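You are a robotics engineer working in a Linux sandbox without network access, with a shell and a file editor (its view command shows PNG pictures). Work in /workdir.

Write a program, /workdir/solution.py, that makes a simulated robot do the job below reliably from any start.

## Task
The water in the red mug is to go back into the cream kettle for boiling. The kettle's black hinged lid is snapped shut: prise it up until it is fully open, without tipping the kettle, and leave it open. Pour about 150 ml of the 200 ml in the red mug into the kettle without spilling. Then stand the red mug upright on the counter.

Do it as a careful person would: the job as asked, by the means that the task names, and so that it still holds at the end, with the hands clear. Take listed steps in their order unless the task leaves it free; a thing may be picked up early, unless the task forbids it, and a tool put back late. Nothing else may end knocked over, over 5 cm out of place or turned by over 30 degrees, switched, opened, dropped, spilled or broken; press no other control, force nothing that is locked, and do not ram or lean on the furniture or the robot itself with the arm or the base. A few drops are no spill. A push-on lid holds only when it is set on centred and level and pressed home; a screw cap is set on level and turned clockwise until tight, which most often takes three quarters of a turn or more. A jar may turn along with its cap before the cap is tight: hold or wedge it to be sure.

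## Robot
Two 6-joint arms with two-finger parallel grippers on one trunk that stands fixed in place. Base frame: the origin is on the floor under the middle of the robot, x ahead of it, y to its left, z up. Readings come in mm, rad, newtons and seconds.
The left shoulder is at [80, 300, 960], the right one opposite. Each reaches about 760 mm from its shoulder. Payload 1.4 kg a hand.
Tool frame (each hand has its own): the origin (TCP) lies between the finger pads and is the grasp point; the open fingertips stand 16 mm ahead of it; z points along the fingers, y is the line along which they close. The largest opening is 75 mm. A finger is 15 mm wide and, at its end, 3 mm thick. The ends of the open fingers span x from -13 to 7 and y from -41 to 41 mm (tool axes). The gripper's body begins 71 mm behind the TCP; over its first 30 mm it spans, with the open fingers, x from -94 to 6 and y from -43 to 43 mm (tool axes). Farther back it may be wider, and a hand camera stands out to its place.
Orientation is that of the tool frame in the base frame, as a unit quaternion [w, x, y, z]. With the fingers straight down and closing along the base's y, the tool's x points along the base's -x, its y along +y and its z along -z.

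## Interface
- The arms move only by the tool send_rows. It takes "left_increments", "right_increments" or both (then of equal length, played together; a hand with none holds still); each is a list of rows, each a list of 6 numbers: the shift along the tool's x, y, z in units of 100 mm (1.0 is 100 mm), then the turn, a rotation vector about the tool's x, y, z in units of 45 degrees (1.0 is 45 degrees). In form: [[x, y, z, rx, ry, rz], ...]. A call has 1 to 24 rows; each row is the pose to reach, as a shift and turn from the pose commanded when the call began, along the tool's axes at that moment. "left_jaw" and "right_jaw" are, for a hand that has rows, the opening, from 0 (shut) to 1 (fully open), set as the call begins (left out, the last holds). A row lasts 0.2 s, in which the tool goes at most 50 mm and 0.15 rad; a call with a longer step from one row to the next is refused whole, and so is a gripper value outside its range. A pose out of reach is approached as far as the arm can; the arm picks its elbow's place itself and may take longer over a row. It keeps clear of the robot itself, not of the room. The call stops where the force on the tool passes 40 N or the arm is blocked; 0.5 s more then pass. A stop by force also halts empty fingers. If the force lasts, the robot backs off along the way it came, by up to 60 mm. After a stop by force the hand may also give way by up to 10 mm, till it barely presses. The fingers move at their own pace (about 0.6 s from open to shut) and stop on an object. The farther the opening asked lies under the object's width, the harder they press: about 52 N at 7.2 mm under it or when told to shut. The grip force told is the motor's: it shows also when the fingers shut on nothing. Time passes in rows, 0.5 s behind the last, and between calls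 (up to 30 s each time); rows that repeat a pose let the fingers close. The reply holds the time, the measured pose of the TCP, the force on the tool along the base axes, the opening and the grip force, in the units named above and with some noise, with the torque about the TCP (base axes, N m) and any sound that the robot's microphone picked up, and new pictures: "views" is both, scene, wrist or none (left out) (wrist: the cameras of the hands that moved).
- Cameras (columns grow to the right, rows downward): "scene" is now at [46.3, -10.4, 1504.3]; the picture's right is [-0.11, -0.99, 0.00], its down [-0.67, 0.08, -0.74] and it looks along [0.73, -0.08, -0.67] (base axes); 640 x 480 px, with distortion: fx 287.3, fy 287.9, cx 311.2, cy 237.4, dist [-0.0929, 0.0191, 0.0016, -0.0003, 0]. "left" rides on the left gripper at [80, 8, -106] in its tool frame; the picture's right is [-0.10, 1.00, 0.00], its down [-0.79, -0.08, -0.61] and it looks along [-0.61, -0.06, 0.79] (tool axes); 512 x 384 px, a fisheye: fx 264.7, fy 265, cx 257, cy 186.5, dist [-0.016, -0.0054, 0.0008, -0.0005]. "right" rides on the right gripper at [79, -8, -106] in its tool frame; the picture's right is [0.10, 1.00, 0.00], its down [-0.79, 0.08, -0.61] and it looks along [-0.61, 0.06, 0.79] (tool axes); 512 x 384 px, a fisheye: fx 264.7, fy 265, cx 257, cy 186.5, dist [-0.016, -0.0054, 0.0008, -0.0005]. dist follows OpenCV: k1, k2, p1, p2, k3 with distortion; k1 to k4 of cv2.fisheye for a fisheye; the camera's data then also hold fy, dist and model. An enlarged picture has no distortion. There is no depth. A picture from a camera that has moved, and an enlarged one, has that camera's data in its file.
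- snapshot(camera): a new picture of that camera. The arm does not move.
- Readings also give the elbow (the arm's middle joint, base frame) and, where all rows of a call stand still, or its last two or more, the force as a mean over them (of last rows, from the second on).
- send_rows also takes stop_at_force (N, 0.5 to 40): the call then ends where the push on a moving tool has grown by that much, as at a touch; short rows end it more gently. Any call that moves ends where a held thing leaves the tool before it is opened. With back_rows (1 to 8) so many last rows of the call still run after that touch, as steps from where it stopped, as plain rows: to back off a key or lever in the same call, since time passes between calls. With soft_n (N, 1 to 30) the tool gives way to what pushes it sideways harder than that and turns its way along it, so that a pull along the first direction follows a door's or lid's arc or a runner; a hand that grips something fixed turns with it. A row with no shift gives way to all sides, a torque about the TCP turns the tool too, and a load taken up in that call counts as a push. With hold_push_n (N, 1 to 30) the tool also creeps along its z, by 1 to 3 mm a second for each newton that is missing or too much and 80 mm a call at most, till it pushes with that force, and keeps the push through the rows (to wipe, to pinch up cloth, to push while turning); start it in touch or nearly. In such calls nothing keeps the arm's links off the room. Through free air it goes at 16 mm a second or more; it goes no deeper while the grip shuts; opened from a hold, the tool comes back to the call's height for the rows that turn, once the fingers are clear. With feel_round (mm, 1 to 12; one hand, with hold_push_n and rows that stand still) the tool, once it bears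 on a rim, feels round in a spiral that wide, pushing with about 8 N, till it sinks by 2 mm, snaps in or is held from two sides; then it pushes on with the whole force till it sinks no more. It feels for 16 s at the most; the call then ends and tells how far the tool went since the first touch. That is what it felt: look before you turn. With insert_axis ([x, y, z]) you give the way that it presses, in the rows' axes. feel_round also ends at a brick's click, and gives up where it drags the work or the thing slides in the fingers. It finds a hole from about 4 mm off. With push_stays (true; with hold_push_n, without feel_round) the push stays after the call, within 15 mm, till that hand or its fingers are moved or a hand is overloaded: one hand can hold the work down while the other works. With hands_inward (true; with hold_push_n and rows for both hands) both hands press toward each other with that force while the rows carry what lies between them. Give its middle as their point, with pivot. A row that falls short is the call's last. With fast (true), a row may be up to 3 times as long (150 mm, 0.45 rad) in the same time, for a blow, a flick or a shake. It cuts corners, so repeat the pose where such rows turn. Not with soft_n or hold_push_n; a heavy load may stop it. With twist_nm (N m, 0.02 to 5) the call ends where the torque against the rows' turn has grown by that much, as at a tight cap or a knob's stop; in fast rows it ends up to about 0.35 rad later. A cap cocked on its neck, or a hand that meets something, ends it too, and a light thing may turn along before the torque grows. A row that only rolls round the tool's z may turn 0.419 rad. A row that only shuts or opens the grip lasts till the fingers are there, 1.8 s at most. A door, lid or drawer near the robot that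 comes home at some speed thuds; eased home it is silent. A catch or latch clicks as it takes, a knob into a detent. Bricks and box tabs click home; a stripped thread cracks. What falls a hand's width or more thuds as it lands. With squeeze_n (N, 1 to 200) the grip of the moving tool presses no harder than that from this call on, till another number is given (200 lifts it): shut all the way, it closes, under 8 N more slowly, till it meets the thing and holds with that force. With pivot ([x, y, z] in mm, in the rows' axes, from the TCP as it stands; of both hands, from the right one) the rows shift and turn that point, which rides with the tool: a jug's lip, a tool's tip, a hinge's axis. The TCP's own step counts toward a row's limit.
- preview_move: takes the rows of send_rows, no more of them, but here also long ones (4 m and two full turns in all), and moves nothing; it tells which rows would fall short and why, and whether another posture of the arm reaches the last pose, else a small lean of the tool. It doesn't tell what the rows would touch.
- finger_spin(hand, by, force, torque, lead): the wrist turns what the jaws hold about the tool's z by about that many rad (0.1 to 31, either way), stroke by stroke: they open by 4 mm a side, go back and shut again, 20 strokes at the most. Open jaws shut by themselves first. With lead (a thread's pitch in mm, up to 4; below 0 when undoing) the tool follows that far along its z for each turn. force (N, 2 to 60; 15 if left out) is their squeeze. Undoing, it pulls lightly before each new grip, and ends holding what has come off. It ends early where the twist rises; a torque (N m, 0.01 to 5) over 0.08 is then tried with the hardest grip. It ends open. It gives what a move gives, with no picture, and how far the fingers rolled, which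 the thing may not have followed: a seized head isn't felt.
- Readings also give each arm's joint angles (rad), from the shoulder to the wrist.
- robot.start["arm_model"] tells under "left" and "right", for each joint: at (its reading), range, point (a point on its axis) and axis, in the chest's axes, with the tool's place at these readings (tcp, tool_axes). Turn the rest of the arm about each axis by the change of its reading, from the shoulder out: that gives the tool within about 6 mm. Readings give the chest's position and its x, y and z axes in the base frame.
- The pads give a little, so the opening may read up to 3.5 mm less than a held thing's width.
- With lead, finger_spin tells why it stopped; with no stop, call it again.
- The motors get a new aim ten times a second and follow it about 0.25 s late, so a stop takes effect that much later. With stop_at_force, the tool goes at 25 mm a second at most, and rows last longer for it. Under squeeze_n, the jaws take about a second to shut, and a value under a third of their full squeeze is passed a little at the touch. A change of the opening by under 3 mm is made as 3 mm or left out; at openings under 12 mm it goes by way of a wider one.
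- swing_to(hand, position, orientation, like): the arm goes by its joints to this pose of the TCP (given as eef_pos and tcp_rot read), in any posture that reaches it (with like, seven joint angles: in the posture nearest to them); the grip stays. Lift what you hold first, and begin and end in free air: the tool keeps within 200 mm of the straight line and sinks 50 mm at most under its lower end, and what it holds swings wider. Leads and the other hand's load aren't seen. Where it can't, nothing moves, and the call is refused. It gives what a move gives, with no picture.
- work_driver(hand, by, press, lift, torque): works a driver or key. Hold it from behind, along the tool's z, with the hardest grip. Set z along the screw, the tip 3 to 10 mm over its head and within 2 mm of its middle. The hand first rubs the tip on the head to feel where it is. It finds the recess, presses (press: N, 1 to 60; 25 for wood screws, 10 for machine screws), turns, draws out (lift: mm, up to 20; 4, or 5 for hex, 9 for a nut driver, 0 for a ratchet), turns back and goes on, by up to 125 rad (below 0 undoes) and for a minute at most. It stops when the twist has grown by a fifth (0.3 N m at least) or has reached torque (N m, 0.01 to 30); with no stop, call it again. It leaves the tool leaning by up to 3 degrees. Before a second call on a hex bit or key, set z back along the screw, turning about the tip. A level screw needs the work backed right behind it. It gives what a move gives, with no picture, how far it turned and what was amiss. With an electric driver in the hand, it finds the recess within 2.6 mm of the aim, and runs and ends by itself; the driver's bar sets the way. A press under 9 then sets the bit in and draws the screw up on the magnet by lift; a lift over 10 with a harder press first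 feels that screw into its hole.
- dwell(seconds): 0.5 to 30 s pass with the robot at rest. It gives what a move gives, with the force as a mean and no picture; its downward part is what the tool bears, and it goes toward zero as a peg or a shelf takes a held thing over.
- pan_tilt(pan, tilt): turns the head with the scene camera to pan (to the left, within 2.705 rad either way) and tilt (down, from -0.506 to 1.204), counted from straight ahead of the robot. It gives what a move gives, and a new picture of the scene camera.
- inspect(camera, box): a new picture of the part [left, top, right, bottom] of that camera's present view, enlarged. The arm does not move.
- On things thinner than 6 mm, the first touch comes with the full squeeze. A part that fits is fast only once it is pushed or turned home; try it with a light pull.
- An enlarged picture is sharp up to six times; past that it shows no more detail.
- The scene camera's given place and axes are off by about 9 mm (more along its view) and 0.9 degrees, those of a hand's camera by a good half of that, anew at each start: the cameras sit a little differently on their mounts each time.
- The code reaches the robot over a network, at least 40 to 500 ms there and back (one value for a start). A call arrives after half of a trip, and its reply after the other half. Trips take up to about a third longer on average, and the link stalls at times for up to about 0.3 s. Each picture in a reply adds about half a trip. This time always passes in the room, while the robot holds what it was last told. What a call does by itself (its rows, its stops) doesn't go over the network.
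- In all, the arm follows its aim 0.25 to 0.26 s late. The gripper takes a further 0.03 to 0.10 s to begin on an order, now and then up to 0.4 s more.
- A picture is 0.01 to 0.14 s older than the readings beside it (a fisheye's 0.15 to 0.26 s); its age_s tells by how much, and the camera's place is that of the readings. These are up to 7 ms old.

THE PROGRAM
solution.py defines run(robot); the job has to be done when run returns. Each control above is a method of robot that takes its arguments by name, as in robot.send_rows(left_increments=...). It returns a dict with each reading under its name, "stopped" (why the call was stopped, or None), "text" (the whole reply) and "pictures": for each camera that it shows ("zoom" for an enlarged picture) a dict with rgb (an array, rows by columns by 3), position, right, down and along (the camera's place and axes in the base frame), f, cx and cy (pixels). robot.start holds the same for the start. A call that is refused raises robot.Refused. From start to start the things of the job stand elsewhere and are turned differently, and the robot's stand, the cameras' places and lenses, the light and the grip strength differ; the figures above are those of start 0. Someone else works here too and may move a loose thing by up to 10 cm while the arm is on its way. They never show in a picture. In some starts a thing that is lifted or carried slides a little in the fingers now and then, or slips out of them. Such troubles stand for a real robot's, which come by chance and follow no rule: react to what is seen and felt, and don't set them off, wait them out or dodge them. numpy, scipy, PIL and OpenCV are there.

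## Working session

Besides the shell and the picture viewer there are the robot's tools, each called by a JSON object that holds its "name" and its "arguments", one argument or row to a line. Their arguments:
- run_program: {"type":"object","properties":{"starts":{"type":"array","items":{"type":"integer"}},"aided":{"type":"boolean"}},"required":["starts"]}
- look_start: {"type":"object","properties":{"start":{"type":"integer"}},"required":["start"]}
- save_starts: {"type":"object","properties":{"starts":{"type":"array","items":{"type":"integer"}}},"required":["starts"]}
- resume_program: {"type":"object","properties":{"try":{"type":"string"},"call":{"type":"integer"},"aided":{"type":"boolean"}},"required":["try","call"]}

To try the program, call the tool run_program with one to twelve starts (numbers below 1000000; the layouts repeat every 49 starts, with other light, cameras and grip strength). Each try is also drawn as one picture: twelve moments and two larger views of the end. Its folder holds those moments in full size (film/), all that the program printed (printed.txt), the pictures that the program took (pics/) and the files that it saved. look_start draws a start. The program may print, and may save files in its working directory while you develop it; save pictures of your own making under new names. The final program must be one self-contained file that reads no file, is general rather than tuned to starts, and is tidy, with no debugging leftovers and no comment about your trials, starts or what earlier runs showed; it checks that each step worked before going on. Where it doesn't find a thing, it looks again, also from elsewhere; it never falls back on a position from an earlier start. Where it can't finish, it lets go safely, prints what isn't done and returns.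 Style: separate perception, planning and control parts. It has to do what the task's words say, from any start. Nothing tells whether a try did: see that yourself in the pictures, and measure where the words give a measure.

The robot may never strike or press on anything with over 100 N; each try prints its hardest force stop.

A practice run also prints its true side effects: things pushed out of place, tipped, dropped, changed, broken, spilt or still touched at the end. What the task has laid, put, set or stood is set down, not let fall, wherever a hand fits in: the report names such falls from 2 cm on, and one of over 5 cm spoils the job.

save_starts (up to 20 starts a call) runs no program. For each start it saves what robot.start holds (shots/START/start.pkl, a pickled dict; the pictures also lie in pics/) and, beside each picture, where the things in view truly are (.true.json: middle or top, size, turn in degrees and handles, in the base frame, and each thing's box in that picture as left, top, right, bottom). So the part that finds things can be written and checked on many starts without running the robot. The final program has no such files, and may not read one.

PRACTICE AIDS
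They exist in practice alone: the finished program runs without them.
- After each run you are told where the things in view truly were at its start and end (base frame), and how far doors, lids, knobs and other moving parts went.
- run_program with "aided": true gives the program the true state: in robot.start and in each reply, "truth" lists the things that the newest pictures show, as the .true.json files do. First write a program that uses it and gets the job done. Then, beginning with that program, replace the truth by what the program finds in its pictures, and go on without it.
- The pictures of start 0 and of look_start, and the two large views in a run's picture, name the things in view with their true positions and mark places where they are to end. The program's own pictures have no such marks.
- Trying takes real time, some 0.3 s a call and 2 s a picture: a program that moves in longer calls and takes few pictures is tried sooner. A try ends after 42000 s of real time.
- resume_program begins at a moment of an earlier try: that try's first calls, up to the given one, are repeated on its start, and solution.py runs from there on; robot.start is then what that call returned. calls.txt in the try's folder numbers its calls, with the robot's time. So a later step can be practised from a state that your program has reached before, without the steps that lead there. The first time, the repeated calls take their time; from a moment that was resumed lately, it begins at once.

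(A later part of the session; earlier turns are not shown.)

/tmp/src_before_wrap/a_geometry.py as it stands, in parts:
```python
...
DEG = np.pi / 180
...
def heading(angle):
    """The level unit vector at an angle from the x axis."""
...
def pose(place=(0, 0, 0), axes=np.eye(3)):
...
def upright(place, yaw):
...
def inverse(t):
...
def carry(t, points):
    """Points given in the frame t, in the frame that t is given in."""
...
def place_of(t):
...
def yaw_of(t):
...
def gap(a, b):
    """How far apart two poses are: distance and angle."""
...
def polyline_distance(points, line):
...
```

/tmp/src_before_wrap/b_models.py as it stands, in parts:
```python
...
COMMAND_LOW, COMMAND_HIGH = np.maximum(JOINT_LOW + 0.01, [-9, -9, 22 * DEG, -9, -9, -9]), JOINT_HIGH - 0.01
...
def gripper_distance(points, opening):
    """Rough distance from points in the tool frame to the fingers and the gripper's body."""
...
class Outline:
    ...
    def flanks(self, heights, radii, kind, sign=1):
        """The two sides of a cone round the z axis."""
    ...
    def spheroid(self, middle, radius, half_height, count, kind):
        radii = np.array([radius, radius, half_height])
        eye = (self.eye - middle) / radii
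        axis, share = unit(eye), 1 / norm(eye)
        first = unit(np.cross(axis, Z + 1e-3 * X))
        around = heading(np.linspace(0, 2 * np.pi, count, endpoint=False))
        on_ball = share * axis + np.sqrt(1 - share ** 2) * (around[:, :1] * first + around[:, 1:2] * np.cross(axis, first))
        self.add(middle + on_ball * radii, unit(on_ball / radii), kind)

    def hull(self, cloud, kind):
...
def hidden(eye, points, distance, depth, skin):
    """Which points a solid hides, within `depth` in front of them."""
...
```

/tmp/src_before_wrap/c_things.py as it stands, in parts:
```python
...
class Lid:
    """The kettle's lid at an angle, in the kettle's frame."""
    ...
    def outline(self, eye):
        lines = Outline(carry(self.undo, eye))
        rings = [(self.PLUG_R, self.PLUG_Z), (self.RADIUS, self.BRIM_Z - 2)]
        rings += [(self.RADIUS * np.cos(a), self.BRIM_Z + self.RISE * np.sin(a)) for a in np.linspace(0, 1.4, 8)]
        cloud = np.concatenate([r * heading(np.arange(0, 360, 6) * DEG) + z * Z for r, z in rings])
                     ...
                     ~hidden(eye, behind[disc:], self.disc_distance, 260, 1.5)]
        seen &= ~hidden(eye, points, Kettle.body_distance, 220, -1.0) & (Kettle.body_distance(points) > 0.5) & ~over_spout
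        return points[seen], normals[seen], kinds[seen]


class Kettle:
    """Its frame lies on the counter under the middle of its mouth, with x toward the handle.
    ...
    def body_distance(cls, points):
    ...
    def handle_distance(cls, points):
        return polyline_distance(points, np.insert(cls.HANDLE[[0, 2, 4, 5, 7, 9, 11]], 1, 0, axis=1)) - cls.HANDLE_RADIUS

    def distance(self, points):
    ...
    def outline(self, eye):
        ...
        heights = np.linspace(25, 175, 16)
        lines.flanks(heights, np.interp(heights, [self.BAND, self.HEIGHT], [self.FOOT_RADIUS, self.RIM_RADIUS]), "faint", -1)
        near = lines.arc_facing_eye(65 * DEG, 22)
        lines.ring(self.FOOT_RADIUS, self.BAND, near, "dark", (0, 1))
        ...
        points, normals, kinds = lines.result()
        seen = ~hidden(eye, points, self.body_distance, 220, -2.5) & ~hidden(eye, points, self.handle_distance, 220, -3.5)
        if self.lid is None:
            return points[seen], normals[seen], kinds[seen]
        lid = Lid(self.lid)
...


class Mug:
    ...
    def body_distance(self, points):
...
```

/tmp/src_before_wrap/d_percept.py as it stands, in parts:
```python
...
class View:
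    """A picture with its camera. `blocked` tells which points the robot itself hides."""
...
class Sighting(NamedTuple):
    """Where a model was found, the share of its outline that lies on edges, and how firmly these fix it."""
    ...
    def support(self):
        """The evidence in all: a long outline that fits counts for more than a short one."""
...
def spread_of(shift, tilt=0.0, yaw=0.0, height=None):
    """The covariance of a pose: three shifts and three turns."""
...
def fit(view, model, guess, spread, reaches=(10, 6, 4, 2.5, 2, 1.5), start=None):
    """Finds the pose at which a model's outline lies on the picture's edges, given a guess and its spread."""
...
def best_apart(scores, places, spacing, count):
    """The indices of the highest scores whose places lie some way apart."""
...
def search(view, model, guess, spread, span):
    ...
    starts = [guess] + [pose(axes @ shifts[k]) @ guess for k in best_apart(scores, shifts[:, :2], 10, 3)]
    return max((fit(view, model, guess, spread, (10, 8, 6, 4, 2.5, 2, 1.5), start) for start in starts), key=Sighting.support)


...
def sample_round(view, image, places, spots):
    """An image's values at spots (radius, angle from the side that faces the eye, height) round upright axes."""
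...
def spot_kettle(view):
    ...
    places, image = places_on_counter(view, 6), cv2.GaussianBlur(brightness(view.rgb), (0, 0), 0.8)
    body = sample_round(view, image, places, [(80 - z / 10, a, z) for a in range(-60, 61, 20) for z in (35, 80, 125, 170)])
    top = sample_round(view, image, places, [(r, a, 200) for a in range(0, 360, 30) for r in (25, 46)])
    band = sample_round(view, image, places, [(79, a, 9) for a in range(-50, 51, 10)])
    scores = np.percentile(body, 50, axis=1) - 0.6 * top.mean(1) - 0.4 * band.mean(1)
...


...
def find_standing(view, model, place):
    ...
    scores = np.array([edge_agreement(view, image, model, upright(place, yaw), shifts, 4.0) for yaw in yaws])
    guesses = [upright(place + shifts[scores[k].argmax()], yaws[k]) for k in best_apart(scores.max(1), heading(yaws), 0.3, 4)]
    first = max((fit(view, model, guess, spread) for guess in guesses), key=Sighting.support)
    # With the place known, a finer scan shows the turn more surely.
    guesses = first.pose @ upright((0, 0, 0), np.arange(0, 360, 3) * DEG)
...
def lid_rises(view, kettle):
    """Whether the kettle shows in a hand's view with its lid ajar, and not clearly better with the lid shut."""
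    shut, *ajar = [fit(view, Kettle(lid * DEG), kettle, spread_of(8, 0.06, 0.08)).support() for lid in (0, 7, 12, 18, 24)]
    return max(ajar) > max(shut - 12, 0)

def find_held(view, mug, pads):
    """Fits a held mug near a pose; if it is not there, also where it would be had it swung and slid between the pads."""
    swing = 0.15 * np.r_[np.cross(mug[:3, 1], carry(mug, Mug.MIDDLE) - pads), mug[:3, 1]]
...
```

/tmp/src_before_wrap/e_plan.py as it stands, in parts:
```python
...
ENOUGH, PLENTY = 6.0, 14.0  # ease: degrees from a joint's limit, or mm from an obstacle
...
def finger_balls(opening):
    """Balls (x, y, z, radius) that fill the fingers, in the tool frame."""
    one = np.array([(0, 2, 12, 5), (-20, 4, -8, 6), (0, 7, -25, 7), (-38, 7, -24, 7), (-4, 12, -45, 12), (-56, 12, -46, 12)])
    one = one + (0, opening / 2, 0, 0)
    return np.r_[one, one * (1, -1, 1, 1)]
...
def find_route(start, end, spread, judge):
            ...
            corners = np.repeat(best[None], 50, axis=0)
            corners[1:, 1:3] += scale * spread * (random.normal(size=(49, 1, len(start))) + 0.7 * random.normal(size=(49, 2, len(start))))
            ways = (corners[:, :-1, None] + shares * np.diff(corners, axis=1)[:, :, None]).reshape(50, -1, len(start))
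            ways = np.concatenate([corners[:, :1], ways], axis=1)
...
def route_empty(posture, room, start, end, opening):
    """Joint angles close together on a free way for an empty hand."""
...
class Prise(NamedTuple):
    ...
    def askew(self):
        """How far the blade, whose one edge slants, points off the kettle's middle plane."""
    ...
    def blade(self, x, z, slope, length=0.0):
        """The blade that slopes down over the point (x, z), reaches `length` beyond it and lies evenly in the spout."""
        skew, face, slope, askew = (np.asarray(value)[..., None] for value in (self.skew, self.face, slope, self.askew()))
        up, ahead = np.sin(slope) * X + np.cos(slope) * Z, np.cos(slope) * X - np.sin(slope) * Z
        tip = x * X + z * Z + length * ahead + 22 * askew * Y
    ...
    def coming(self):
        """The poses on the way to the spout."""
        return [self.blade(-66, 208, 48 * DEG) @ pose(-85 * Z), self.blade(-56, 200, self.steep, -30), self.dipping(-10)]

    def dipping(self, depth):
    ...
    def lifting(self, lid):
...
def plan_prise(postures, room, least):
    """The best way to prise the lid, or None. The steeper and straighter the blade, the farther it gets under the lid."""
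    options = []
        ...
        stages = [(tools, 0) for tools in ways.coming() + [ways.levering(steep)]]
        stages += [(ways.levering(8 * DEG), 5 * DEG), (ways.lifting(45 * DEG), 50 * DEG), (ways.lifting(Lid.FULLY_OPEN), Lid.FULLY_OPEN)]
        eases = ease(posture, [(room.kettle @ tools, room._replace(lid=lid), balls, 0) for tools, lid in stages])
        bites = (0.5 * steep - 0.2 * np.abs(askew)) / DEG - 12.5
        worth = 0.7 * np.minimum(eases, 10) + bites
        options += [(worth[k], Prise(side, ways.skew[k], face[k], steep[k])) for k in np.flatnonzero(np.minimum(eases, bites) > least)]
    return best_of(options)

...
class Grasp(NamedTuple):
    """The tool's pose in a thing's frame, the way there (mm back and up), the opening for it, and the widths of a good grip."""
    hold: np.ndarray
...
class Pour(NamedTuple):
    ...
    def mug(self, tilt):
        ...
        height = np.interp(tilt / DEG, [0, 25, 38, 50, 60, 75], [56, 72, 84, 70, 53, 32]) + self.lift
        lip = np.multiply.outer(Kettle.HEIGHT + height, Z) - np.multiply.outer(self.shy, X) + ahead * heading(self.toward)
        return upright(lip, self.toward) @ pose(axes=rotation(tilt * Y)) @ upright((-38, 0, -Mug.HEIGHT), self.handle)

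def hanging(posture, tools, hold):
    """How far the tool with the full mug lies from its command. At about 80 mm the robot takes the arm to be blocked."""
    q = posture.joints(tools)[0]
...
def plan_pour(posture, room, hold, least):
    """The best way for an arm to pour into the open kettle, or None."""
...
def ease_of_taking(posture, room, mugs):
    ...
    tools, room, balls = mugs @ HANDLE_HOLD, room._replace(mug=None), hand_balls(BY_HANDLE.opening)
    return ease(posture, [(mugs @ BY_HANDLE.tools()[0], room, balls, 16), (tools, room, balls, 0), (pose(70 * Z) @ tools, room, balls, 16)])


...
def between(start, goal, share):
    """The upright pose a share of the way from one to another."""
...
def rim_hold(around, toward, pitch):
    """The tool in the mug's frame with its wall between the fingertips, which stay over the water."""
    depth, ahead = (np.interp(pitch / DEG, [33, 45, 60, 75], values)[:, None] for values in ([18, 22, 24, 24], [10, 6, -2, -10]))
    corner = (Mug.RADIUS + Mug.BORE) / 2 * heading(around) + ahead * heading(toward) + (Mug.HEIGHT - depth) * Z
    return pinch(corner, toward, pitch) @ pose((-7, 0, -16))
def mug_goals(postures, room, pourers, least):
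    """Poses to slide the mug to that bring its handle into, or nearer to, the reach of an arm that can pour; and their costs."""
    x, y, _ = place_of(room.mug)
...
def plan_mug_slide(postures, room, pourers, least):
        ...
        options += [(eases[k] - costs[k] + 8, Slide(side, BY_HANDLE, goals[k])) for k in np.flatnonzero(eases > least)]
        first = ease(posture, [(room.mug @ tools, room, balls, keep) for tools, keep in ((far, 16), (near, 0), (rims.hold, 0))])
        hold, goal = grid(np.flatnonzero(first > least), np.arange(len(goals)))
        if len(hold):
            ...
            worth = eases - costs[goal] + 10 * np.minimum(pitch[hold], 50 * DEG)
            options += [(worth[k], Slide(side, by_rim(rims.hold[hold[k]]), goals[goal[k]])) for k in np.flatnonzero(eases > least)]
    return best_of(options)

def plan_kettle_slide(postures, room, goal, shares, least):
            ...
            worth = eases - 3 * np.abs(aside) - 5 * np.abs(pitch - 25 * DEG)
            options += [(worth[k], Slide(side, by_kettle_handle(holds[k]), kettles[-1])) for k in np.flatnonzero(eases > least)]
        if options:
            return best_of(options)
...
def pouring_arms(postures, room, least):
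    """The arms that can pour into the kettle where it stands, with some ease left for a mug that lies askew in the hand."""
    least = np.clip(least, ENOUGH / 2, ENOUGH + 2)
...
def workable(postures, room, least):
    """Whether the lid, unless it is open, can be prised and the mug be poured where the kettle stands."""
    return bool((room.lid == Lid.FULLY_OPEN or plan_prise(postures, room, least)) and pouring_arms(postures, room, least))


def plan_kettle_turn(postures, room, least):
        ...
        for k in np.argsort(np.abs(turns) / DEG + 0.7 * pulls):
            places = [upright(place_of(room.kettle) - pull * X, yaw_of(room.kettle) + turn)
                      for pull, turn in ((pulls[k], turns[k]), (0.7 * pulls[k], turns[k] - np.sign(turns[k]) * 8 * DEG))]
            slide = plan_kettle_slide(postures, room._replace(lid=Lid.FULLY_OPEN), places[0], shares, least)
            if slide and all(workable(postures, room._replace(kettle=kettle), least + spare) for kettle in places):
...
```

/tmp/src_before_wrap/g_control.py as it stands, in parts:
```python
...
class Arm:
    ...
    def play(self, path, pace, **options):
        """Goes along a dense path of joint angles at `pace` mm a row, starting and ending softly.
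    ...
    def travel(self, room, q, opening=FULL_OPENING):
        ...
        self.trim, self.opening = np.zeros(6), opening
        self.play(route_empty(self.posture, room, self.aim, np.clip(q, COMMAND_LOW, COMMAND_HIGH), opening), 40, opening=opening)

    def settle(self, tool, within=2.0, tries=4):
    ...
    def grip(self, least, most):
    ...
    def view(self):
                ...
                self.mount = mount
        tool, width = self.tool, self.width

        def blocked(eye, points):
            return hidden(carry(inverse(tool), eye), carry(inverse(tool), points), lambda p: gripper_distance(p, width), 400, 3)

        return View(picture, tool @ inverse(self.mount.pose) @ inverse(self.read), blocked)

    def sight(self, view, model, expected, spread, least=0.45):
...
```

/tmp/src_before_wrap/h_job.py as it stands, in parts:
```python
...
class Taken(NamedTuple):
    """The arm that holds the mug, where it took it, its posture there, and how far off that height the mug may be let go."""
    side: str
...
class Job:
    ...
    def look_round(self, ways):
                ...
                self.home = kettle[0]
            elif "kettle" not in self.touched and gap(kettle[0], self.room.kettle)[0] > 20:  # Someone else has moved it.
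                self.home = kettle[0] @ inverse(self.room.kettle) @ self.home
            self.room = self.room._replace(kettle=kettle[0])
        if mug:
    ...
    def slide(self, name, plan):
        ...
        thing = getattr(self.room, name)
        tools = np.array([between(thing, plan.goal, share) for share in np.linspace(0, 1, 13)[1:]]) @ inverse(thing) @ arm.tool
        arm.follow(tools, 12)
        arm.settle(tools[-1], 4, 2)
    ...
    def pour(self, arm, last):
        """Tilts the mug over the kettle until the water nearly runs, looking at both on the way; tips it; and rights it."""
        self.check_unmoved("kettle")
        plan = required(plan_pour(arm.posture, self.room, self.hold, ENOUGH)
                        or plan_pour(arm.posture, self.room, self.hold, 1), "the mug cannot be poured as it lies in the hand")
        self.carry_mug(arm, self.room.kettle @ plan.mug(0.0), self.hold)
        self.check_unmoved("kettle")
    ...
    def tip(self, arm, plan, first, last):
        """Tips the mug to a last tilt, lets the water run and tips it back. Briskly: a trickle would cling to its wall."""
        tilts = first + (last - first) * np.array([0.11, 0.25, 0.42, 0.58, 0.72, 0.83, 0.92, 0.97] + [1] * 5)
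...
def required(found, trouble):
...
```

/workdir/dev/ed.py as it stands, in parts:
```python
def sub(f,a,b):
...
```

```bash
cd /workdir/dev; cat > /tmp/e2.py <<'EOF'
from ed import *
def w(f,*pairs):
    for a,b in pairs: sub('src/'+f,a,b)
w('b_models.py',
 ('''        around = heading(np.linspace(0, 2 * np.pi, count, endpoint=False))
        on_ball = share * axis + np.sqrt(1 - share ** 2) * (around[:, :1] * first + around[:, 1:2] * np.cross(axis, first))
''','''        around = heading(np.linspace(0, 2 * np.pi, count, endpoint=False))
        outward = around[:, :1] * first + around[:, 1:2] * np.cross(axis, first)
        on_ball = share * axis + np.sqrt(1 - share ** 2) * outward
'''))
w('c_things.py',
 ('''        seen &= ~hidden(eye, points, Kettle.body_distance, 220, -1.0) & (Kettle.body_distance(points) > 0.5) & ~over_spout
''','''        seen &= ~hidden(eye, points, Kettle.body_distance, 220, -1.0)
        seen &= (Kettle.body_distance(points) > 0.5) & ~over_spout
'''),
 ('''        return polyline_distance(points, np.insert(cls.HANDLE[[0, 2, 4, 5, 7, 9, 11]], 1, 0, axis=1)) - cls.HANDLE_RADIUS
''','''        line = np.insert(cls.HANDLE[[0, 2, 4, 5, 7, 9, 11]], 1, 0, axis=1)
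        return polyline_distance(points, line) - cls.HANDLE_RADIUS
'''),
 ('''        lines.flanks(heights, np.interp(heights, [self.BAND, self.HEIGHT], [self.FOOT_RADIUS, self.RIM_RADIUS]), "faint", -1)
''','''        radii = np.interp(heights, [self.BAND, self.HEIGHT], [self.FOOT_RADIUS, self.RIM_RADIUS])
        lines.flanks(heights, radii, "faint", -1)
'''),
 ('''        seen = ~hidden(eye, points, self.body_distance, 220, -2.5) & ~hidden(eye, points, self.handle_distance, 220, -3.5)
''','''        seen = ~hidden(eye, points, self.body_distance, 220, -2.5)
        seen &= ~hidden(eye, points, self.handle_distance, 220, -3.5)
'''))
w('d_percept.py',
 ('''    return max((fit(view, model, guess, spread, (10, 8, 6, 4, 2.5, 2, 1.5), start) for start in starts), key=Sighting.support)
''','''    sightings = [fit(view, model, guess, spread, (10, 8, 6, 4, 2.5, 2, 1.5), start) for start in starts]
    return max(sightings, key=Sighting.support)
'''),
 ('''    body = sample_round(view, image, places, [(80 - z / 10, a, z) for a in range(-60, 61, 20) for z in (35, 80, 125, 170)])
''','''    body = sample_round(view, image, places,
                        [(80 - z / 10, a, z) for a in range(-60, 61, 20) for z in (35, 80, 125, 170)])
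'''),
 ('''    guesses = [upright(place + shifts[scores[k].argmax()], yaws[k]) for k in best_apart(scores.max(1), heading(yaws), 0.3, 4)]
''','''    guesses = [upright(place + shifts[scores[k].argmax()], yaws[k])
               for k in best_apart(scores.max(1), heading(yaws), 0.3, 4)]
'''),
 ('''    shut, *ajar = [fit(view, Kettle(lid * DEG), kettle, spread_of(8, 0.06, 0.08)).support() for lid in (0, 7, 12, 18, 24)]
''','''    spread = spread_of(8, 0.06, 0.08)
    shut, *ajar = [fit(view, Kettle(lid * DEG), kettle, spread).support() for lid in (0, 7, 12, 18, 24)]
'''),
 ('''"""Fits a held mug near a pose; if it is not there, also where it would be had it swung and slid between the pads."""''',
  '''"""Fits a held mug near a pose; failing that, also where it would be had it swung and slid between the pads."""'''))
w('e_plan.py',
 ('''(-38, 7, -24, 7), (-4, 12, -45, 12), (-56, 12, -46, 12)])''','''(-38, 7, -24, 7),
                    (-4, 12, -45, 12), (-56, 12, -46, 12)])'''),
 ('''            corners[1:, 1:3] += scale * spread * (random.normal(size=(49, 1, len(start))) + 0.7 * random.normal(size=(49, 2, len(start))))
''','''            both, each = random.normal(size=(49, 1, len(start))), random.normal(size=(49, 2, len(start)))
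            corners[1:, 1:3] += scale * spread * (both + 0.7 * each)
'''),
 ('''        skew, face, slope, askew = (np.asarray(value)[..., None] for value in (self.skew, self.face, slope, self.askew()))
''','''        skew, face, slope, askew = (np.asarray(v)[..., None] for v in (self.skew, self.face, slope, self.askew()))
'''),
 ('''@ pose(-85 * Z), self.blade(-56, 200, self.steep, -30), self.dipping(-10)]''','''@ pose(-85 * Z), self.blade(-56, 200, self.steep, -30),
                self.dipping(-10)]'''),
 ('''"""The best way to prise the lid, or None. The steeper and straighter the blade, the farther it gets under the lid."""''',
  '''"""The best way to prise the lid, or None. A steep and straight blade gets farthest under the lid."""'''),
 ('''(ways.lifting(45 * DEG), 50 * DEG), (ways.lifting(Lid.FULLY_OPEN), Lid.FULLY_OPEN)]''','''(ways.lifting(45 * DEG), 50 * DEG),
                   (ways.lifting(Lid.FULLY_OPEN), Lid.FULLY_OPEN)]'''),
 ('''face[k], steep[k])) for k in np.flatnonzero(np.minimum(eases, bites) > least)]''','''face[k], steep[k]))
                    for k in np.flatnonzero(np.minimum(eases, bites) > least)]'''),
 ('''"""The tool's pose in a thing's frame, the way there (mm back and up), the opening for it, and the widths of a good grip."""''',
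  '''"""The tool's pose in a thing's frame, the way there (mm back and up), the opening, and a good grip's widths."""'''),
 ('''        lip = np.multiply.outer(Kettle.HEIGHT + height, Z) - np.multiply.outer(self.shy, X) + ahead * heading(self.toward)
''','''        lip = (np.multiply.outer(Kettle.HEIGHT + height, Z) - np.multiply.outer(self.shy, X)
               + ahead * heading(self.toward))
'''),
 ('''"""How far the tool with the full mug lies from its command. At about 80 mm the robot takes the arm to be blocked."""''',
  '''"""How far the tool with the full mug lies from its command. At about 80 mm the arm counts as blocked."""'''),
 ('''(tools, room, balls, 0), (pose(70 * Z) @ tools, room, balls, 16)])''','''(tools, room, balls, 0),
                          (pose(70 * Z) @ tools, room, balls, 16)])'''),
 ('''values)[:, None] for values in ([18, 22, 24, 24], [10, 6, -2, -10]))''','''values)[:, None]
                    for values in ([18, 22, 24, 24], [10, 6, -2, -10]))'''),
 ('''"""Poses to slide the mug to that bring its handle into, or nearer to, the reach of an arm that can pour; and their costs."""''',
  '''"""Poses for the mug that bring its handle into, or nearer to, the reach of an arm that can pour; and costs."""'''),
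 ('''(room.mug @ tools, room, balls, keep) for tools, keep in ((far, 16), (near, 0), (rims.hold, 0))])''','''(room.mug @ tools, room, balls, keep)
                               for tools, keep in ((far, 16), (near, 0), (rims.hold, 0))])'''),
 ('''goals[goal[k]])) for k in np.flatnonzero(eases > least)]''','''goals[goal[k]]))
                        for k in np.flatnonzero(eases > least)]'''),
 ('''kettles[-1])) for k in np.flatnonzero(eases > least)]''','''kettles[-1]))
                        for k in np.flatnonzero(eases > least)]'''),
 ('''"""The arms that can pour into the kettle where it stands, with some ease left for a mug that lies askew in the hand."""''',
  '''"""The arms that can pour into the kettle where it stands, with some ease left for a mug that is held askew."""'''),
 ('''    return bool((room.lid == Lid.FULLY_OPEN or plan_prise(postures, room, least)) and pouring_arms(postures, room, least))
''','''    opens = room.lid == Lid.FULLY_OPEN or plan_prise(postures, room, least)
    return bool(opens and pouring_arms(postures, room, least))
'''),
 ('''            places = [upright(place_of(room.kettle) - pull * X, yaw_of(room.kettle) + turn)
                      for pull, turn in ((pulls[k], turns[k]), (0.7 * pulls[k], turns[k] - np.sign(turns[k]) * 8 * DEG))]
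''','''            whole, short = (pulls[k], turns[k]), (0.7 * pulls[k], turns[k] - np.sign(turns[k]) * 8 * DEG)
            places = [upright(place_of(room.kettle) - pull * X, yaw_of(room.kettle) + turn)
                      for pull, turn in (whole, short)]
'''))
w('g_control.py',
 ('''        self.play(route_empty(self.posture, room, self.aim, np.clip(q, COMMAND_LOW, COMMAND_HIGH), opening), 40, opening=opening)
''','''        route = route_empty(self.posture, room, self.aim, np.clip(q, COMMAND_LOW, COMMAND_HIGH), opening)
        self.play(route, 40, opening=opening)
'''),
 ('''        tool, width = self.tool, self.width

        def blocked(eye, points):
            return hidden(carry(inverse(tool), eye), carry(inverse(tool), points), lambda p: gripper_distance(p, width), 400, 3)

        return View(picture, tool @ inverse(self.mount.pose) @ inverse(self.read), blocked)
''','''        undo, gripper = inverse(self.tool), partial(gripper_distance, opening=self.width)
        return View(picture, self.tool @ inverse(self.mount.pose) @ inverse(self.read),
                    lambda eye, points: hidden(carry(undo, eye), carry(undo, points), gripper, 400, 3))
'''))
w('h_job.py',
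 ('''"""The arm that holds the mug, where it took it, its posture there, and how far off that height the mug may be let go."""''',
  '''"""The arm that holds the mug, where it took it, its posture there, and how far off that height it may let go."""'''),
 ('''            elif "kettle" not in self.touched and gap(kettle[0], self.room.kettle)[0] > 20:  # Someone else has moved it.
''','''            elif "kettle" not in self.touched and gap(kettle[0], self.room.kettle)[0] > 20:
                # Someone else has moved it, and it is to stay where they put it.
'''),
 ('''        tools = np.array([between(thing, plan.goal, share) for share in np.linspace(0, 1, 13)[1:]]) @ inverse(thing) @ arm.tool
''','''        way = np.array([between(thing, plan.goal, share) for share in np.linspace(0, 1, 13)[1:]])
        tools = way @ inverse(thing) @ arm.tool
'''),
 ('''"""Tilts the mug over the kettle until the water nearly runs, looking at both on the way; tips it; and rights it."""''',
  '''"""Tilts the mug over the kettle until the water nearly runs, looking at both; tips it; and rights it."""'''),
 ('''        plan = required(plan_pour(arm.posture, self.room, self.hold, ENOUGH)
                        or plan_pour(arm.posture, self.room, self.hold, 1), "the mug cannot be poured as it lies in the hand")
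''','''        plan = plan_pour(arm.posture, self.room, self.hold, ENOUGH) or plan_pour(arm.posture, self.room, self.hold, 1)
        required(plan, "the mug cannot be poured as it lies in the hand")
'''),
 ('''"""Tips the mug to a last tilt, lets the water run and tips it back. Briskly: a trickle would cling to its wall."""''',
  '''"""Tips the mug to a last tilt, lets the water run and tips it back; briskly, as a trickle clings to it."""'''))
EOF
PYTHONPATH=. python3 /tmp/e2.py; cd ..; awk 'length>120 {print FILENAME":"FNR": "length}' src/[a-h]_*.py; SEED=7 timeout 560 dev/mall.sh > out/mall7b.txt 2>&1; diff <(sed 's/ cpu.*//; s/| [0-9]*s wet/wet/' out/mall7.txt) <(sed 's/ cpu.*//; s/| [0-9]*s wet/wet/' out/mall7b.txt) | head; grep -c " ok " out/mall7b.txt
```

```text
49
```

```bash
cd /workdir; cat src/[a-h]_*.py > solution.py; python3 -m py_compile solution.py && wc -l solution.py; cp solution.py out/final_v1.py; grep -n "open(\|truth\|trace(" solution.py | head
```

```text
1907 solution.py
```

{"name": "run_program", "arguments": {
  "starts": [200,201,202,203,204,205,206,207,208,209],
  "aided": false
}}

```text
start 200: the program ran to its end; ended at 228 s after 110 calls; force stops 0; side effects: none; picture: runs/047_start200/film.png
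truly, at the start (base frame, mm): kettle lid middle [541.0, 279.0, 1099.0], turned to -0.0 degrees (shut 0.0, open 82.0); mug middle [448.0, 37.0, 947.0], turned 62.0 degrees; kettle middle [547.0, 251.0, 998.0], turned -78.0 degrees; tea counter top [560.0, 100.0, 900.0], turned -90.0 degrees; kettle switch middle [457.0, 208.0, 922.0], turned to -0.0 degrees (shut 0.0, open 14.0); sponge middle [500.0, 630.0, 916.0]; parts carton middle [558.0, 246.0, 533.0], turned -90.0 degrees; right tea cupboard door middle [395.0, -455.0, 477.0], turned to 0.0 degrees (shut 0.0, open 100.0)
truly, at the end (base frame, mm): kettle lid middle [553.0, 228.0, 1156.0], turned to 82.0 degrees (shut 0.0, open 82.0); mug middle [456.0, 30.0, 947.0], turned 124.0 degrees; kettle middle [547.0, 249.0, 998.0], turned -77.0 degrees; tea counter top [560.0, 100.0, 900.0], turned -90.0 degrees; sponge middle [500.0, 630.0, 916.0]; kettle switch middle [458.0, 204.0, 922.0], turned to 0.0 degrees (shut 0.0, open 14.0)
truly, parts that move: kettle lid turns from 0 (shut) to 82 (open) degrees: -0 at the start, -0 to 82 on the way, 82 at the end; kettle switch turns from 0 (shut) to 14 (open) degrees: -0 at the start, -0 to -0 on the way, 0 at the end; right tea cupboard door turns from 0 (shut) to 100 (open) degrees: 0 at the start, 0 to 0 on the way, 0 at the end
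Done: the lid is open, the mug stands, and 150 ml were poured, going by the level in the mug.

start 201: the program ran to its end; ended at 228 s after 111 calls; force stops 0; side effects: none; picture: runs/047_start201/film.png
truly, at the start (base frame, mm): kettle lid middle [401.0, 175.0, 1099.0], turned to -0.0 degrees (shut 0.0, open 82.0); mug middle [433.0, -167.0, 947.0], turned -172.0 degrees; kettle middle [400.0, 147.0, 998.0], turned -89.0 degrees; tea counter top [510.0, 50.0, 900.0], turned -90.0 degrees; sponge middle [450.0, 580.0, 916.0]; kettle switch middle [304.0, 121.0, 922.0], turned to -0.0 degrees (shut 0.0, open 14.0)
truly, at the end (base frame, mm): kettle lid middle [402.0, 122.0, 1156.0], turned to 81.9 degrees (shut 0.0, open 82.0); mug middle [437.0, -164.0, 947.0], turned 160.0 degrees; kettle middle [401.0, 144.0, 998.0], turned -89.0 degrees; tea counter top [510.0, 50.0, 900.0], turned -90.0 degrees; sponge middle [450.0, 580.0, 916.0]; kettle switch middle [305.0, 118.0, 922.0], turned to 0.0 degrees (shut 0.0, open 14.0)
truly, parts that move: kettle lid turns from 0 (shut) to 82 (open) degrees: -0 at the start, -0 to 81.9 on the way, 81.9 at the end; kettle switch turns from 0 (shut) to 14 (open) degrees: -0 at the start, -0 to -0 on the way, 0 at the end
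Done: the lid is open, the mug stands, and 150 ml were poured, going by the level in the mug.

start 202: the program ran to its end; ended at 448 s after 228 calls; force stops 0; side effects: none; picture: runs/047_start202/film.png
truly, at the start (base frame, mm): kettle lid middle [498.0, 212.0, 1099.0], turned to -0.0 degrees (shut 0.0, open 82.0); mug middle [507.0, -141.0, 947.0], turned -66.0 degrees; kettle middle [499.0, 184.0, 998.0], turned -87.0 degrees; tea counter top [560.0, 50.0, 900.0], turned -90.0 degrees; kettle switch middle [404.0, 154.0, 922.0], turned to -0.0 degrees (shut 0.0, open 14.0); sponge middle [500.0, 580.0, 916.0]; mug middle [687.0, -220.0, 947.0], turned 38.0 degrees; parts carton middle [548.0, -294.0, 533.0], turned -93.0 degrees; left tea cupboard door middle [395.0, 445.0, 477.0], turned to 0.0 degrees (shut 0.0, open 100.0); mug middle [687.0, 100.0, 947.0], turned 136.0 degrees
truly, at the end (base frame, mm): kettle lid middle [504.0, 147.0, 1156.0], turned to 81.9 degrees (shut 0.0, open 82.0); mug middle [526.0, -137.0, 947.0], turned 152.0 degrees; kettle middle [502.0, 169.0, 998.0], turned -88.0 degrees; tea counter top [560.0, 50.0, 900.0], turned -90.0 degrees; sponge middle [500.0, 580.0, 916.0]; kettle switch middle [407.0, 141.0, 922.0], turned to 0.0 degrees (shut 0.0, open 14.0)
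truly, parts that move: kettle lid turns from 0 (shut) to 82 (open) degrees: -0 at the start, -0 to 82 on the way, 81.9 at the end; kettle switch turns from 0 (shut) to 14 (open) degrees: -0 at the start, -0 to -0 on the way, 0 at the end; left tea cupboard door turns from 0 (shut) to 100 (open) degrees: 0 at the start, 0 to 0 on the way, 0 at the end
Trouble: the left arm was stopped: stopped in row 4 (left hand): the arm was blocked; the commanded pose is now the measured one.
Trouble: the lid stays shut.
Done: the lid is open, the mug stands, and 156 ml were poured, going by the level in the mug.

start 203: the program ran to its end; ended at 289 s after 142 calls; force stops 0; side effects: none; picture: runs/047_start203/film.png
truly, at the start (base frame, mm): kettle lid middle [551.0, 188.0, 1099.0], turned to -0.0 degrees (shut 0.0, open 82.0); mug middle [683.0, -161.0, 947.0], turned -63.0 degrees; kettle middle [579.0, 187.0, 998.0], turned -2.0 degrees; tea counter top [660.0, -50.0, 900.0], turned -90.0 degrees; sponge middle [600.0, 480.0, 916.0]; kettle switch middle [600.0, 90.0, 922.0], turned to -0.0 degrees (shut 0.0, open 14.0); left tea cupboard door middle [495.0, 345.0, 477.0], turned to 0.0 degrees (shut 0.0, open 100.0); mug middle [850.0, -273.0, 947.0], turned 38.0 degrees
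truly, at the end (base frame, mm): kettle lid middle [602.0, 187.0, 1156.0], turned to 81.9 degrees (shut 0.0, open 82.0); mug middle [549.0, -99.0, 947.0], turned 158.0 degrees; kettle middle [580.0, 187.0, 998.0], turned -2.0 degrees; tea counter top [660.0, -50.0, 900.0], turned -90.0 degrees; sponge middle [600.0, 480.0, 916.0]
truly, parts that move: kettle lid turns from 0 (shut) to 82 (open) degrees: -0 at the start, -0 to 81.9 on the way, 81.9 at the end; kettle switch turns from 0 (shut) to 14 (open) degrees: -0 at the start, -0 to -0 on the way, 0 at the end; left tea cupboard door turns from 0 (shut) to 100 (open) degrees: 0 at the start, 0 to 0 on the way, 0 at the end
Done: the lid is open, the mug stands, and 147 ml were poured, going by the level in the mug.

start 204: the program ran to its end; ended at 337 s after 145 calls; force stops 0; side effects: none; picture: runs/047_start204/film.png
truly, at the start (base frame, mm): kettle lid middle [544.0, 208.0, 1099.0], turned to -0.0 degrees (shut 0.0, open 82.0); mug middle [478.0, -73.0, 947.0], turned 82.0 degrees; kettle middle [530.0, 232.0, 998.0], turned 121.0 degrees; tea counter top [560.0, 100.0, 900.0], turned -90.0 degrees; sponge middle [500.0, 630.0, 916.0]; parts carton middle [558.0, 246.0, 533.0], turned -90.0 degrees; right tea cupboard door middle [395.0, -455.0, 477.0], turned to 0.0 degrees (shut 0.0, open 100.0)
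truly, at the end (base frame, mm): kettle lid middle [518.0, 262.0, 1156.0], turned to 81.8 degrees (shut 0.0, open 82.0); mug middle [476.0, -78.0, 947.0], turned 111.0 degrees; kettle middle [529.0, 243.0, 998.0], turned 119.0 degrees; tea counter top [560.0, 100.0, 900.0], turned -90.0 degrees; sponge middle [500.0, 630.0, 916.0]
truly, parts that move: kettle lid turns from 0 (shut) to 82 (open) degrees: -0 at the start, -0 to 82 on the way, 81.8 at the end; right tea cupboard door turns from 0 (shut) to 100 (open) degrees: 0 at the start, 0 to 0 on the way, 0 at the end; kettle switch turns from 0 (shut) to 14 (open) degrees: -0 at the start, -0 to -0 on the way, 0 at the end
Done: the lid is open, the mug stands, and 153 ml were poured, going by the level in the mug.

start 205: the program ran to its end; ended at 230 s after 106 calls; force stops 0; side effects: none; picture: runs/047_start205/film.png
truly, at the start (base frame, mm): kettle lid middle [545.0, -31.0, 1099.0], turned to -0.0 degrees (shut 0.0, open 82.0); mug middle [578.0, -229.0, 947.0], turned 115.0 degrees; kettle middle [552.0, -3.0, 998.0], turned 77.0 degrees; tea counter top [610.0, 0.0, 900.0], turned -90.0 degrees; sponge middle [550.0, 530.0, 916.0]; mug middle [739.0, -270.0, 947.0], turned 38.0 degrees; left tea cupboard door middle [445.0, 395.0, 477.0], turned to 0.0 degrees (shut 0.0, open 100.0); mug middle [739.0, 50.0, 947.0], turned 136.0 degrees
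truly, at the end (base frame, mm): kettle lid middle [558.0, 20.0, 1156.0], turned to 81.9 degrees (shut 0.0, open 82.0); mug middle [575.0, -240.0, 947.0], turned 161.0 degrees; kettle middle [554.0, -2.0, 998.0], turned 78.0 degrees; tea counter top [610.0, 0.0, 900.0], turned -90.0 degrees; sponge middle [550.0, 530.0, 916.0]
truly, parts that move: kettle lid turns from 0 (shut) to 82 (open) degrees: -0 at the start, -0 to 81.9 on the way, 81.9 at the end; left tea cupboard door turns from 0 (shut) to 100 (open) degrees: 0 at the start, 0 to 0 on the way, 0 at the end
Done: the lid is open, the mug stands, and 151 ml were poured, going by the level in the mug.

start 206: the program ran to its end; ended at 247 s after 112 calls; force stops 0; side effects: none; picture: runs/047_start206/film.png
truly, at the start (base frame, mm): kettle lid middle [516.0, 146.0, 1099.0], turned to -0.0 degrees (shut 0.0, open 82.0); mug middle [479.0, -130.0, 947.0], turned 65.0 degrees; kettle middle [532.0, 123.0, 998.0], turned -56.0 degrees; tea counter top [560.0, -50.0, 900.0], turned -90.0 degrees; sponge middle [500.0, 480.0, 916.0]; kettle switch middle [465.0, 49.0, 922.0], turned to -0.0 degrees (shut 0.0, open 14.0); left tea cupboard door middle [395.0, 345.0, 477.0], turned to 0.0 degrees (shut 0.0, open 100.0); mug middle [750.0, -263.0, 947.0], turned 38.0 degrees
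truly, at the end (base frame, mm): kettle lid middle [550.0, 100.0, 1156.0], turned to 81.9 degrees (shut 0.0, open 82.0); mug middle [463.0, -147.0, 947.0], turned 126.0 degrees; kettle middle [538.0, 118.0, 998.0], turned -57.0 degrees; tea counter top [560.0, -50.0, 900.0], turned -90.0 degrees; sponge middle [500.0, 480.0, 916.0]
truly, parts that move: kettle lid turns from 0 (shut) to 82 (open) degrees: -0 at the start, -0 to 81.9 on the way, 81.9 at the end; kettle switch turns from 0 (shut) to 14 (open) degrees: -0 at the start, -0 to -0 on the way, 0 at the end; left tea cupboard door turns from 0 (shut) to 100 (open) degrees: 0 at the start, 0 to 0 on the way, 0 at the end
Done: the lid is open, the mug stands, and 151 ml were poured, going by the level in the mug.

start 207: the program ran to its end; ended at 322 s after 151 calls; force stops 0; side effects: none; picture: runs/047_start207/film.png
truly, at the start (base frame, mm): kettle lid middle [542.0, 172.0, 1099.0], turned to -0.0 degrees (shut 0.0, open 82.0); mug middle [557.0, -120.0, 947.0], turned 23.0 degrees; kettle middle [537.0, 200.0, 998.0], turned 100.0 degrees; tea counter top [560.0, 50.0, 900.0], turned -90.0 degrees; sponge middle [500.0, 580.0, 916.0]; parts carton middle [548.0, -294.0, 533.0], turned -93.0 degrees; left tea cupboard door middle [395.0, 445.0, 477.0], turned to 0.0 degrees (shut 0.0, open 100.0)
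truly, at the end (base frame, mm): kettle lid middle [542.0, 225.0, 1156.0], turned to 81.9 degrees (shut 0.0, open 82.0); mug middle [490.0, -115.0, 947.0], turned 131.0 degrees; kettle middle [545.0, 203.0, 998.0], turned 98.0 degrees; tea counter top [560.0, 50.0, 900.0], turned -90.0 degrees; sponge middle [500.0, 580.0, 916.0]
truly, parts that move: kettle lid turns from 0 (shut) to 82 (open) degrees: -0 at the start, -0 to 82 on the way, 81.9 at the end; left tea cupboard door turns from 0 (shut) to 100 (open) degrees: 0 at the start, 0 to 0 on the way, 0 at the end; kettle switch turns from 0 (shut) to 14 (open) degrees: -0 at the start, -0 to -0 on the way, 0 at the end
Done: the lid is open, the mug stands, and 145 ml were poured, going by the level in the mug.

start 208: the program ran to its end; ended at 218 s after 103 calls; force stops 0; side effects: none; picture: runs/047_start208/film.png
truly, at the start (base frame, mm): kettle lid middle [493.0, 74.0, 1099.0], turned to -0.0 degrees (shut 0.0, open 82.0); mug middle [409.0, -200.0, 947.0], turned 93.0 degrees; kettle middle [509.0, 97.0, 998.0], turned 55.0 degrees; tea counter top [560.0, -150.0, 900.0], turned -90.0 degrees; sponge middle [500.0, 380.0, 916.0]; left tea cupboard door middle [395.0, 245.0, 477.0], turned to 0.0 degrees (shut 0.0, open 100.0); middle tea cupboard door middle [395.0, -230.0, 477.0], turned to 0.0 degrees (shut 0.0, open 100.0)
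truly, at the end (base frame, mm): kettle lid middle [522.0, 116.0, 1156.0], turned to 82.0 degrees (shut 0.0, open 82.0); mug middle [476.0, -207.0, 947.0], turned 125.0 degrees; kettle middle [509.0, 98.0, 998.0], turned 54.0 degrees; tea counter top [560.0, -150.0, 900.0], turned -90.0 degrees; sponge middle [500.0, 380.0, 916.0]
truly, parts that move: kettle lid turns from 0 (shut) to 82 (open) degrees: -0 at the start, -0 to 82 on the way, 82 at the end; left tea cupboard door turns from 0 (shut) to 100 (open) degrees: 0 at the start, 0 to 0 on the way, 0 at the end; middle tea cupboard door turns from 0 (shut) to 100 (open) degrees: 0 at the start, 0 to 0 on the way, 0 at the end; kettle switch turns from 0 (shut) to 14 (open) degrees: 0 at the start, 0 to 0 on the way, 0 at the end
Done: the lid is open, the mug stands, and 153 ml were poured, going by the level in the mug.

start 209: the program ran to its end; ended at 424 s after 205 calls; force stops 0; side effects: none; picture: runs/047_start209/film.png
truly, at the start (base frame, mm): kettle lid middle [565.0, 78.0, 1099.0], turned to -0.0 degrees (shut 0.0, open 82.0); mug middle [547.0, -282.0, 947.0], turned 111.0 degrees; kettle middle [559.0, 106.0, 998.0], turned 103.0 degrees; tea counter top [660.0, -150.0, 900.0], turned -90.0 degrees; sponge middle [600.0, 380.0, 916.0]; left tea cupboard door middle [495.0, 245.0, 477.0], turned to 0.0 degrees (shut 0.0, open 100.0); middle tea cupboard door middle [495.0, -230.0, 477.0], turned to 0.0 degrees (shut 0.0, open 100.0); mug middle [850.0, -346.0, 947.0], turned 38.0 degrees
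truly, at the end (base frame, mm): kettle lid middle [562.0, 119.0, 1156.0], turned to 81.9 degrees (shut 0.0, open 82.0); mug middle [551.0, -145.0, 947.0], turned 138.0 degrees; kettle middle [566.0, 97.0, 998.0], turned 97.0 degrees; tea counter top [660.0, -150.0, 900.0], turned -90.0 degrees; sponge middle [600.0, 380.0, 916.0]
truly, parts that move: kettle lid turns from 0 (shut) to 82 (open) degrees: -0 at the start, -0 to 82 on the way, 81.9 at the end; left tea cupboard door turns from 0 (shut) to 100 (open) degrees: 0 at the start, 0 to 0 on the way, 0 at the end; middle tea cupboard door turns from 0 (shut) to 100 (open) degrees: 0 at the start, 0 to 0 on the way, 0 at the end; kettle switch turns from 0 (shut) to 14 (open) degrees: -0 at the start, -0 to -0 on the way, 0 at the end
Done: the lid is open, the mug stands, and 153 ml were poured, going by the level in the mug.
```

```bash
cd /workdir; cmp solution.py out/final_v1.py && echo same; ls runs/047_start202; ls runs/047_start202/film; cat runs/047_start202/printed.txt; grep -n -i "block\|swing" runs/047_start202/calls.txt | cut -c1-220; head -5 runs/047_start202/calls.txt | cut -c1-200
```

```text
same
calls.txt
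film
film.png
pics
printed.txt
solution.py
00_0s.png
01_19s.png
02_50s.png
03_69s.png
04_97s.png
05_118s.png
06_160s.png
07_195s.png
08_245s.png
09_302s.png
10_394s.png
11_448s.png
Trouble: the left arm was stopped: stopped in row 4 (left hand): the arm was blocked; the commanded pose is now the measured one.
Trouble: the lid stays shut.
Done: the lid is open, the mug stands, and 156 ml were poured, going by the level in the mug.
99:99 190.3 s swing_to
1 1.0 s send_rows
2 3.4 s send_rows
3 4.4 s send_rows
4 6.8 s send_rows
5 7.9 s pan_tilt
```

View /workdir/runs/047_start202/film.png

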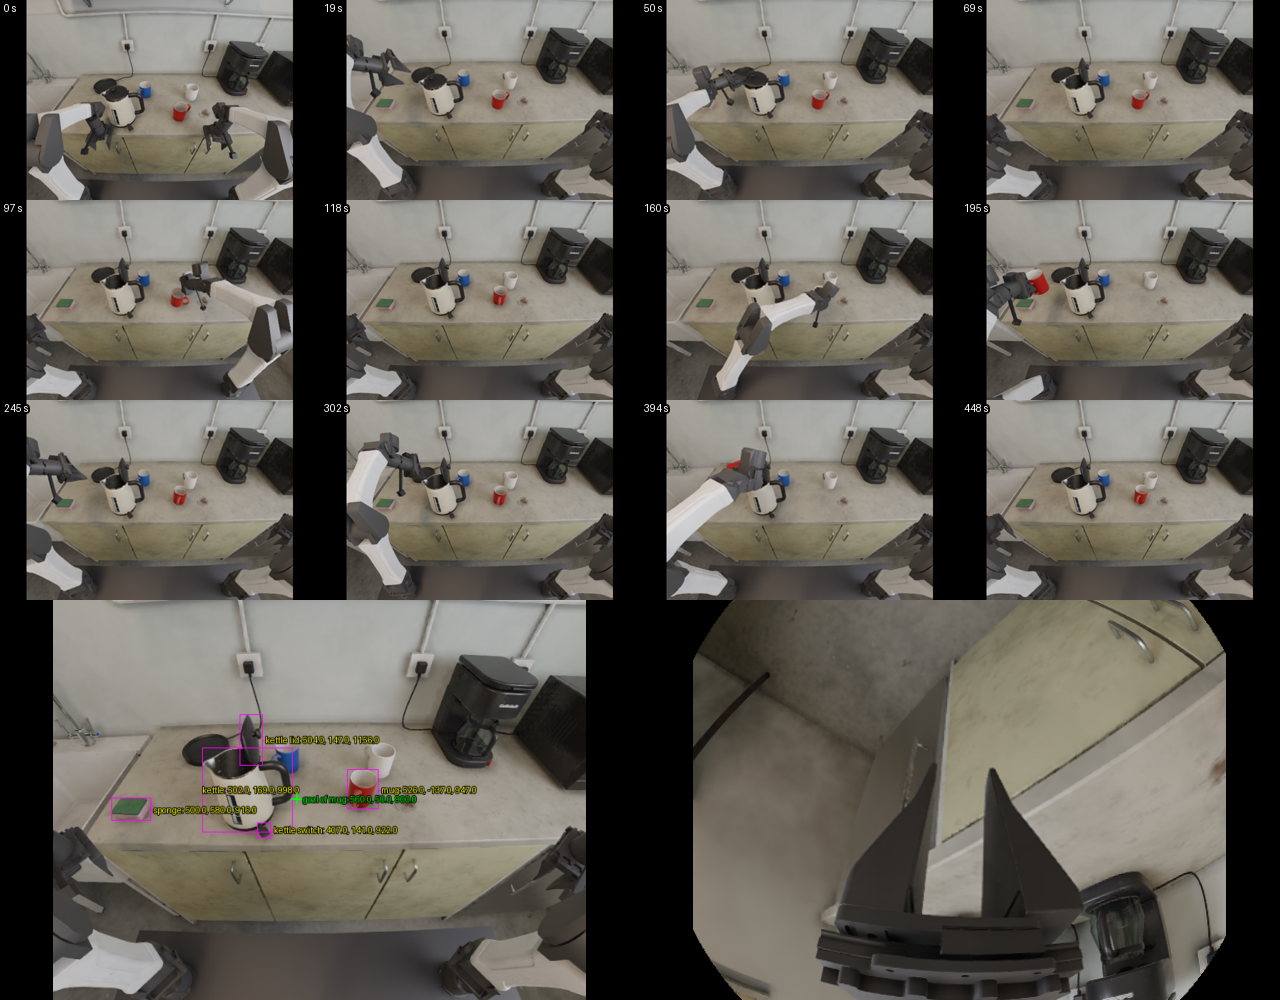

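```bash
cd /workdir; sed -n 88,135p runs/047_start202/calls.txt | tr '\n' ';' | cut -c1-1500; echo; ls runs/047_start202/pics | grep png | tr '\n' ' '; sed -n 1,60p dev/lib.py
```

```text
88 166.1 s inspect;89 171.1 s send_rows;90 175.1 s send_rows;91 175.2 s inspect;92 176.3 s send_rows;93 180.0 s send_rows;94 181.4 s send_rows;95 184.4 s send_rows;96 185.4 s send_rows;97 187.5 s send_rows;98 189.4 s send_rows;99 190.3 s swing_to;100 193.5 s send_rows;101 194.5 s pan_tilt;102 194.8 s inspect;103 204.3 s send_rows;104 208.5 s send_rows;105 209.6 s send_rows;106 211.3 s send_rows;107 213.7 s send_rows;108 215.6 s send_rows;109 216.8 s send_rows;110 217.8 s send_rows;111 219.8 s send_rows;112 222.2 s send_rows;113 226.3 s send_rows;114 229.7 s send_rows;115 230.8 s pan_tilt;116 231.0 s inspect;117 235.7 s inspect;118 240.4 s send_rows;119 240.5 s inspect;120 241.7 s send_rows;121 244.6 s send_rows;122 247.6 s send_rows;123 248.6 s send_rows;124 249.6 s send_rows;125 250.6 s send_rows;126 252.3 s send_rows;127 253.3 s send_rows;128 254.3 s send_rows;129 255.3 s send_rows;130 256.3 s send_rows;131 257.3 s send_rows;132 259.2 s send_rows;133 260.2 s send_rows;134 262.1 s send_rows;135 263.1 s send_rows;

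000_left.png 000_right.png 000_scene.png 006_scene.png 007_zoom.png 008_zoom.png 011_zoom.png 012_left.png 019_left.png 023_left.png 025_left.png 034_left.png 035_zoom.png 042_scene.png 043_zoom.png 044_zoom.png 048_zoom.png 049_right.png 054_right.png 075_scene.png 076_zoom.png 077_zoom.png 081_zoom.png 082_left.png 086_left.png 090_left.png 095_left.png 106_left.png 110_left.png 111_zoom.png 115_zoom.png 116_left.png 121_left.png 127_scene.png 128_zoom.png 132_left.png 143_scene.png 144_zoom.png 145_zoom.png 147_zoom.png 148_left.png 154_left.png 160_left.png 163_left.png 166_left.png 168_left.png 173_left.png 180_left.png 184_scene.png 185_zoom.png 186_zoom.png 189_scene.png 190_zoom.png 191_zoom.png 194_zoom.png 195_left.png 199_left.png 205_left.png 208_left.png 219_left.png 222_left.png 223_zoom.png 227_zoom.png 228_left.png 232_left.png 236_left.png 243_left.png 244_scene.png 245_zoom.png 247_left.png 263_scene.png 264_zoom.png 265_zoom.png import glob,pickle,time,json,sys,os
for _f in sorted(glob.glob('/workdir/src/[a-z]_*.py')): exec(compile(open(_f).read(),_f,'exec'))
from mont import mont
np.set_printoptions(precision=2,suppress=True,linewidth=200)
def truth_poses(T):
    T={t['name']:t for t in T[::-1]}
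    K=upright(np.r_[T['kettle lid']['centre'][:2],900.],T['kettle']['yaw']*DEG)
    a=T['mug']['yaw']*DEG
    return K,upright(np.r_[T['mug']['centre'][:2],900.]-19*heading(a),a)
def draw(view,model,at,im=None,sc=1):
    if im is None: im=cv2.resize(view.rgb[...,::-1],None,fx=sc,fy=sc,interpolation=cv2.INTER_CUBIC).copy()
    image = cv2.GaussianBlur(model.feature(view.rgb), (0, 0), 0.8)
    P,N,o,c=find_edges(view,image,model,at,2.0)
    for p,oo,cc in zip(view.project(P),o,c):
        col=(0,255,0) if cc>0.5 and abs(oo)<1 else (255,0,255) if cc>0.5 else (255,255,0)
        cv2.circle(im,tuple(int(round(v)) for v in (p+.5)*sc-.5),1,col,-1)
    return im
def delta(a,b,pt=(0,0,0)): return np.r_[carry(a,np.array(pt,float))-carry(b,np.array(pt,float)),rotation_vector(a@inverse(b))/DEG]
```

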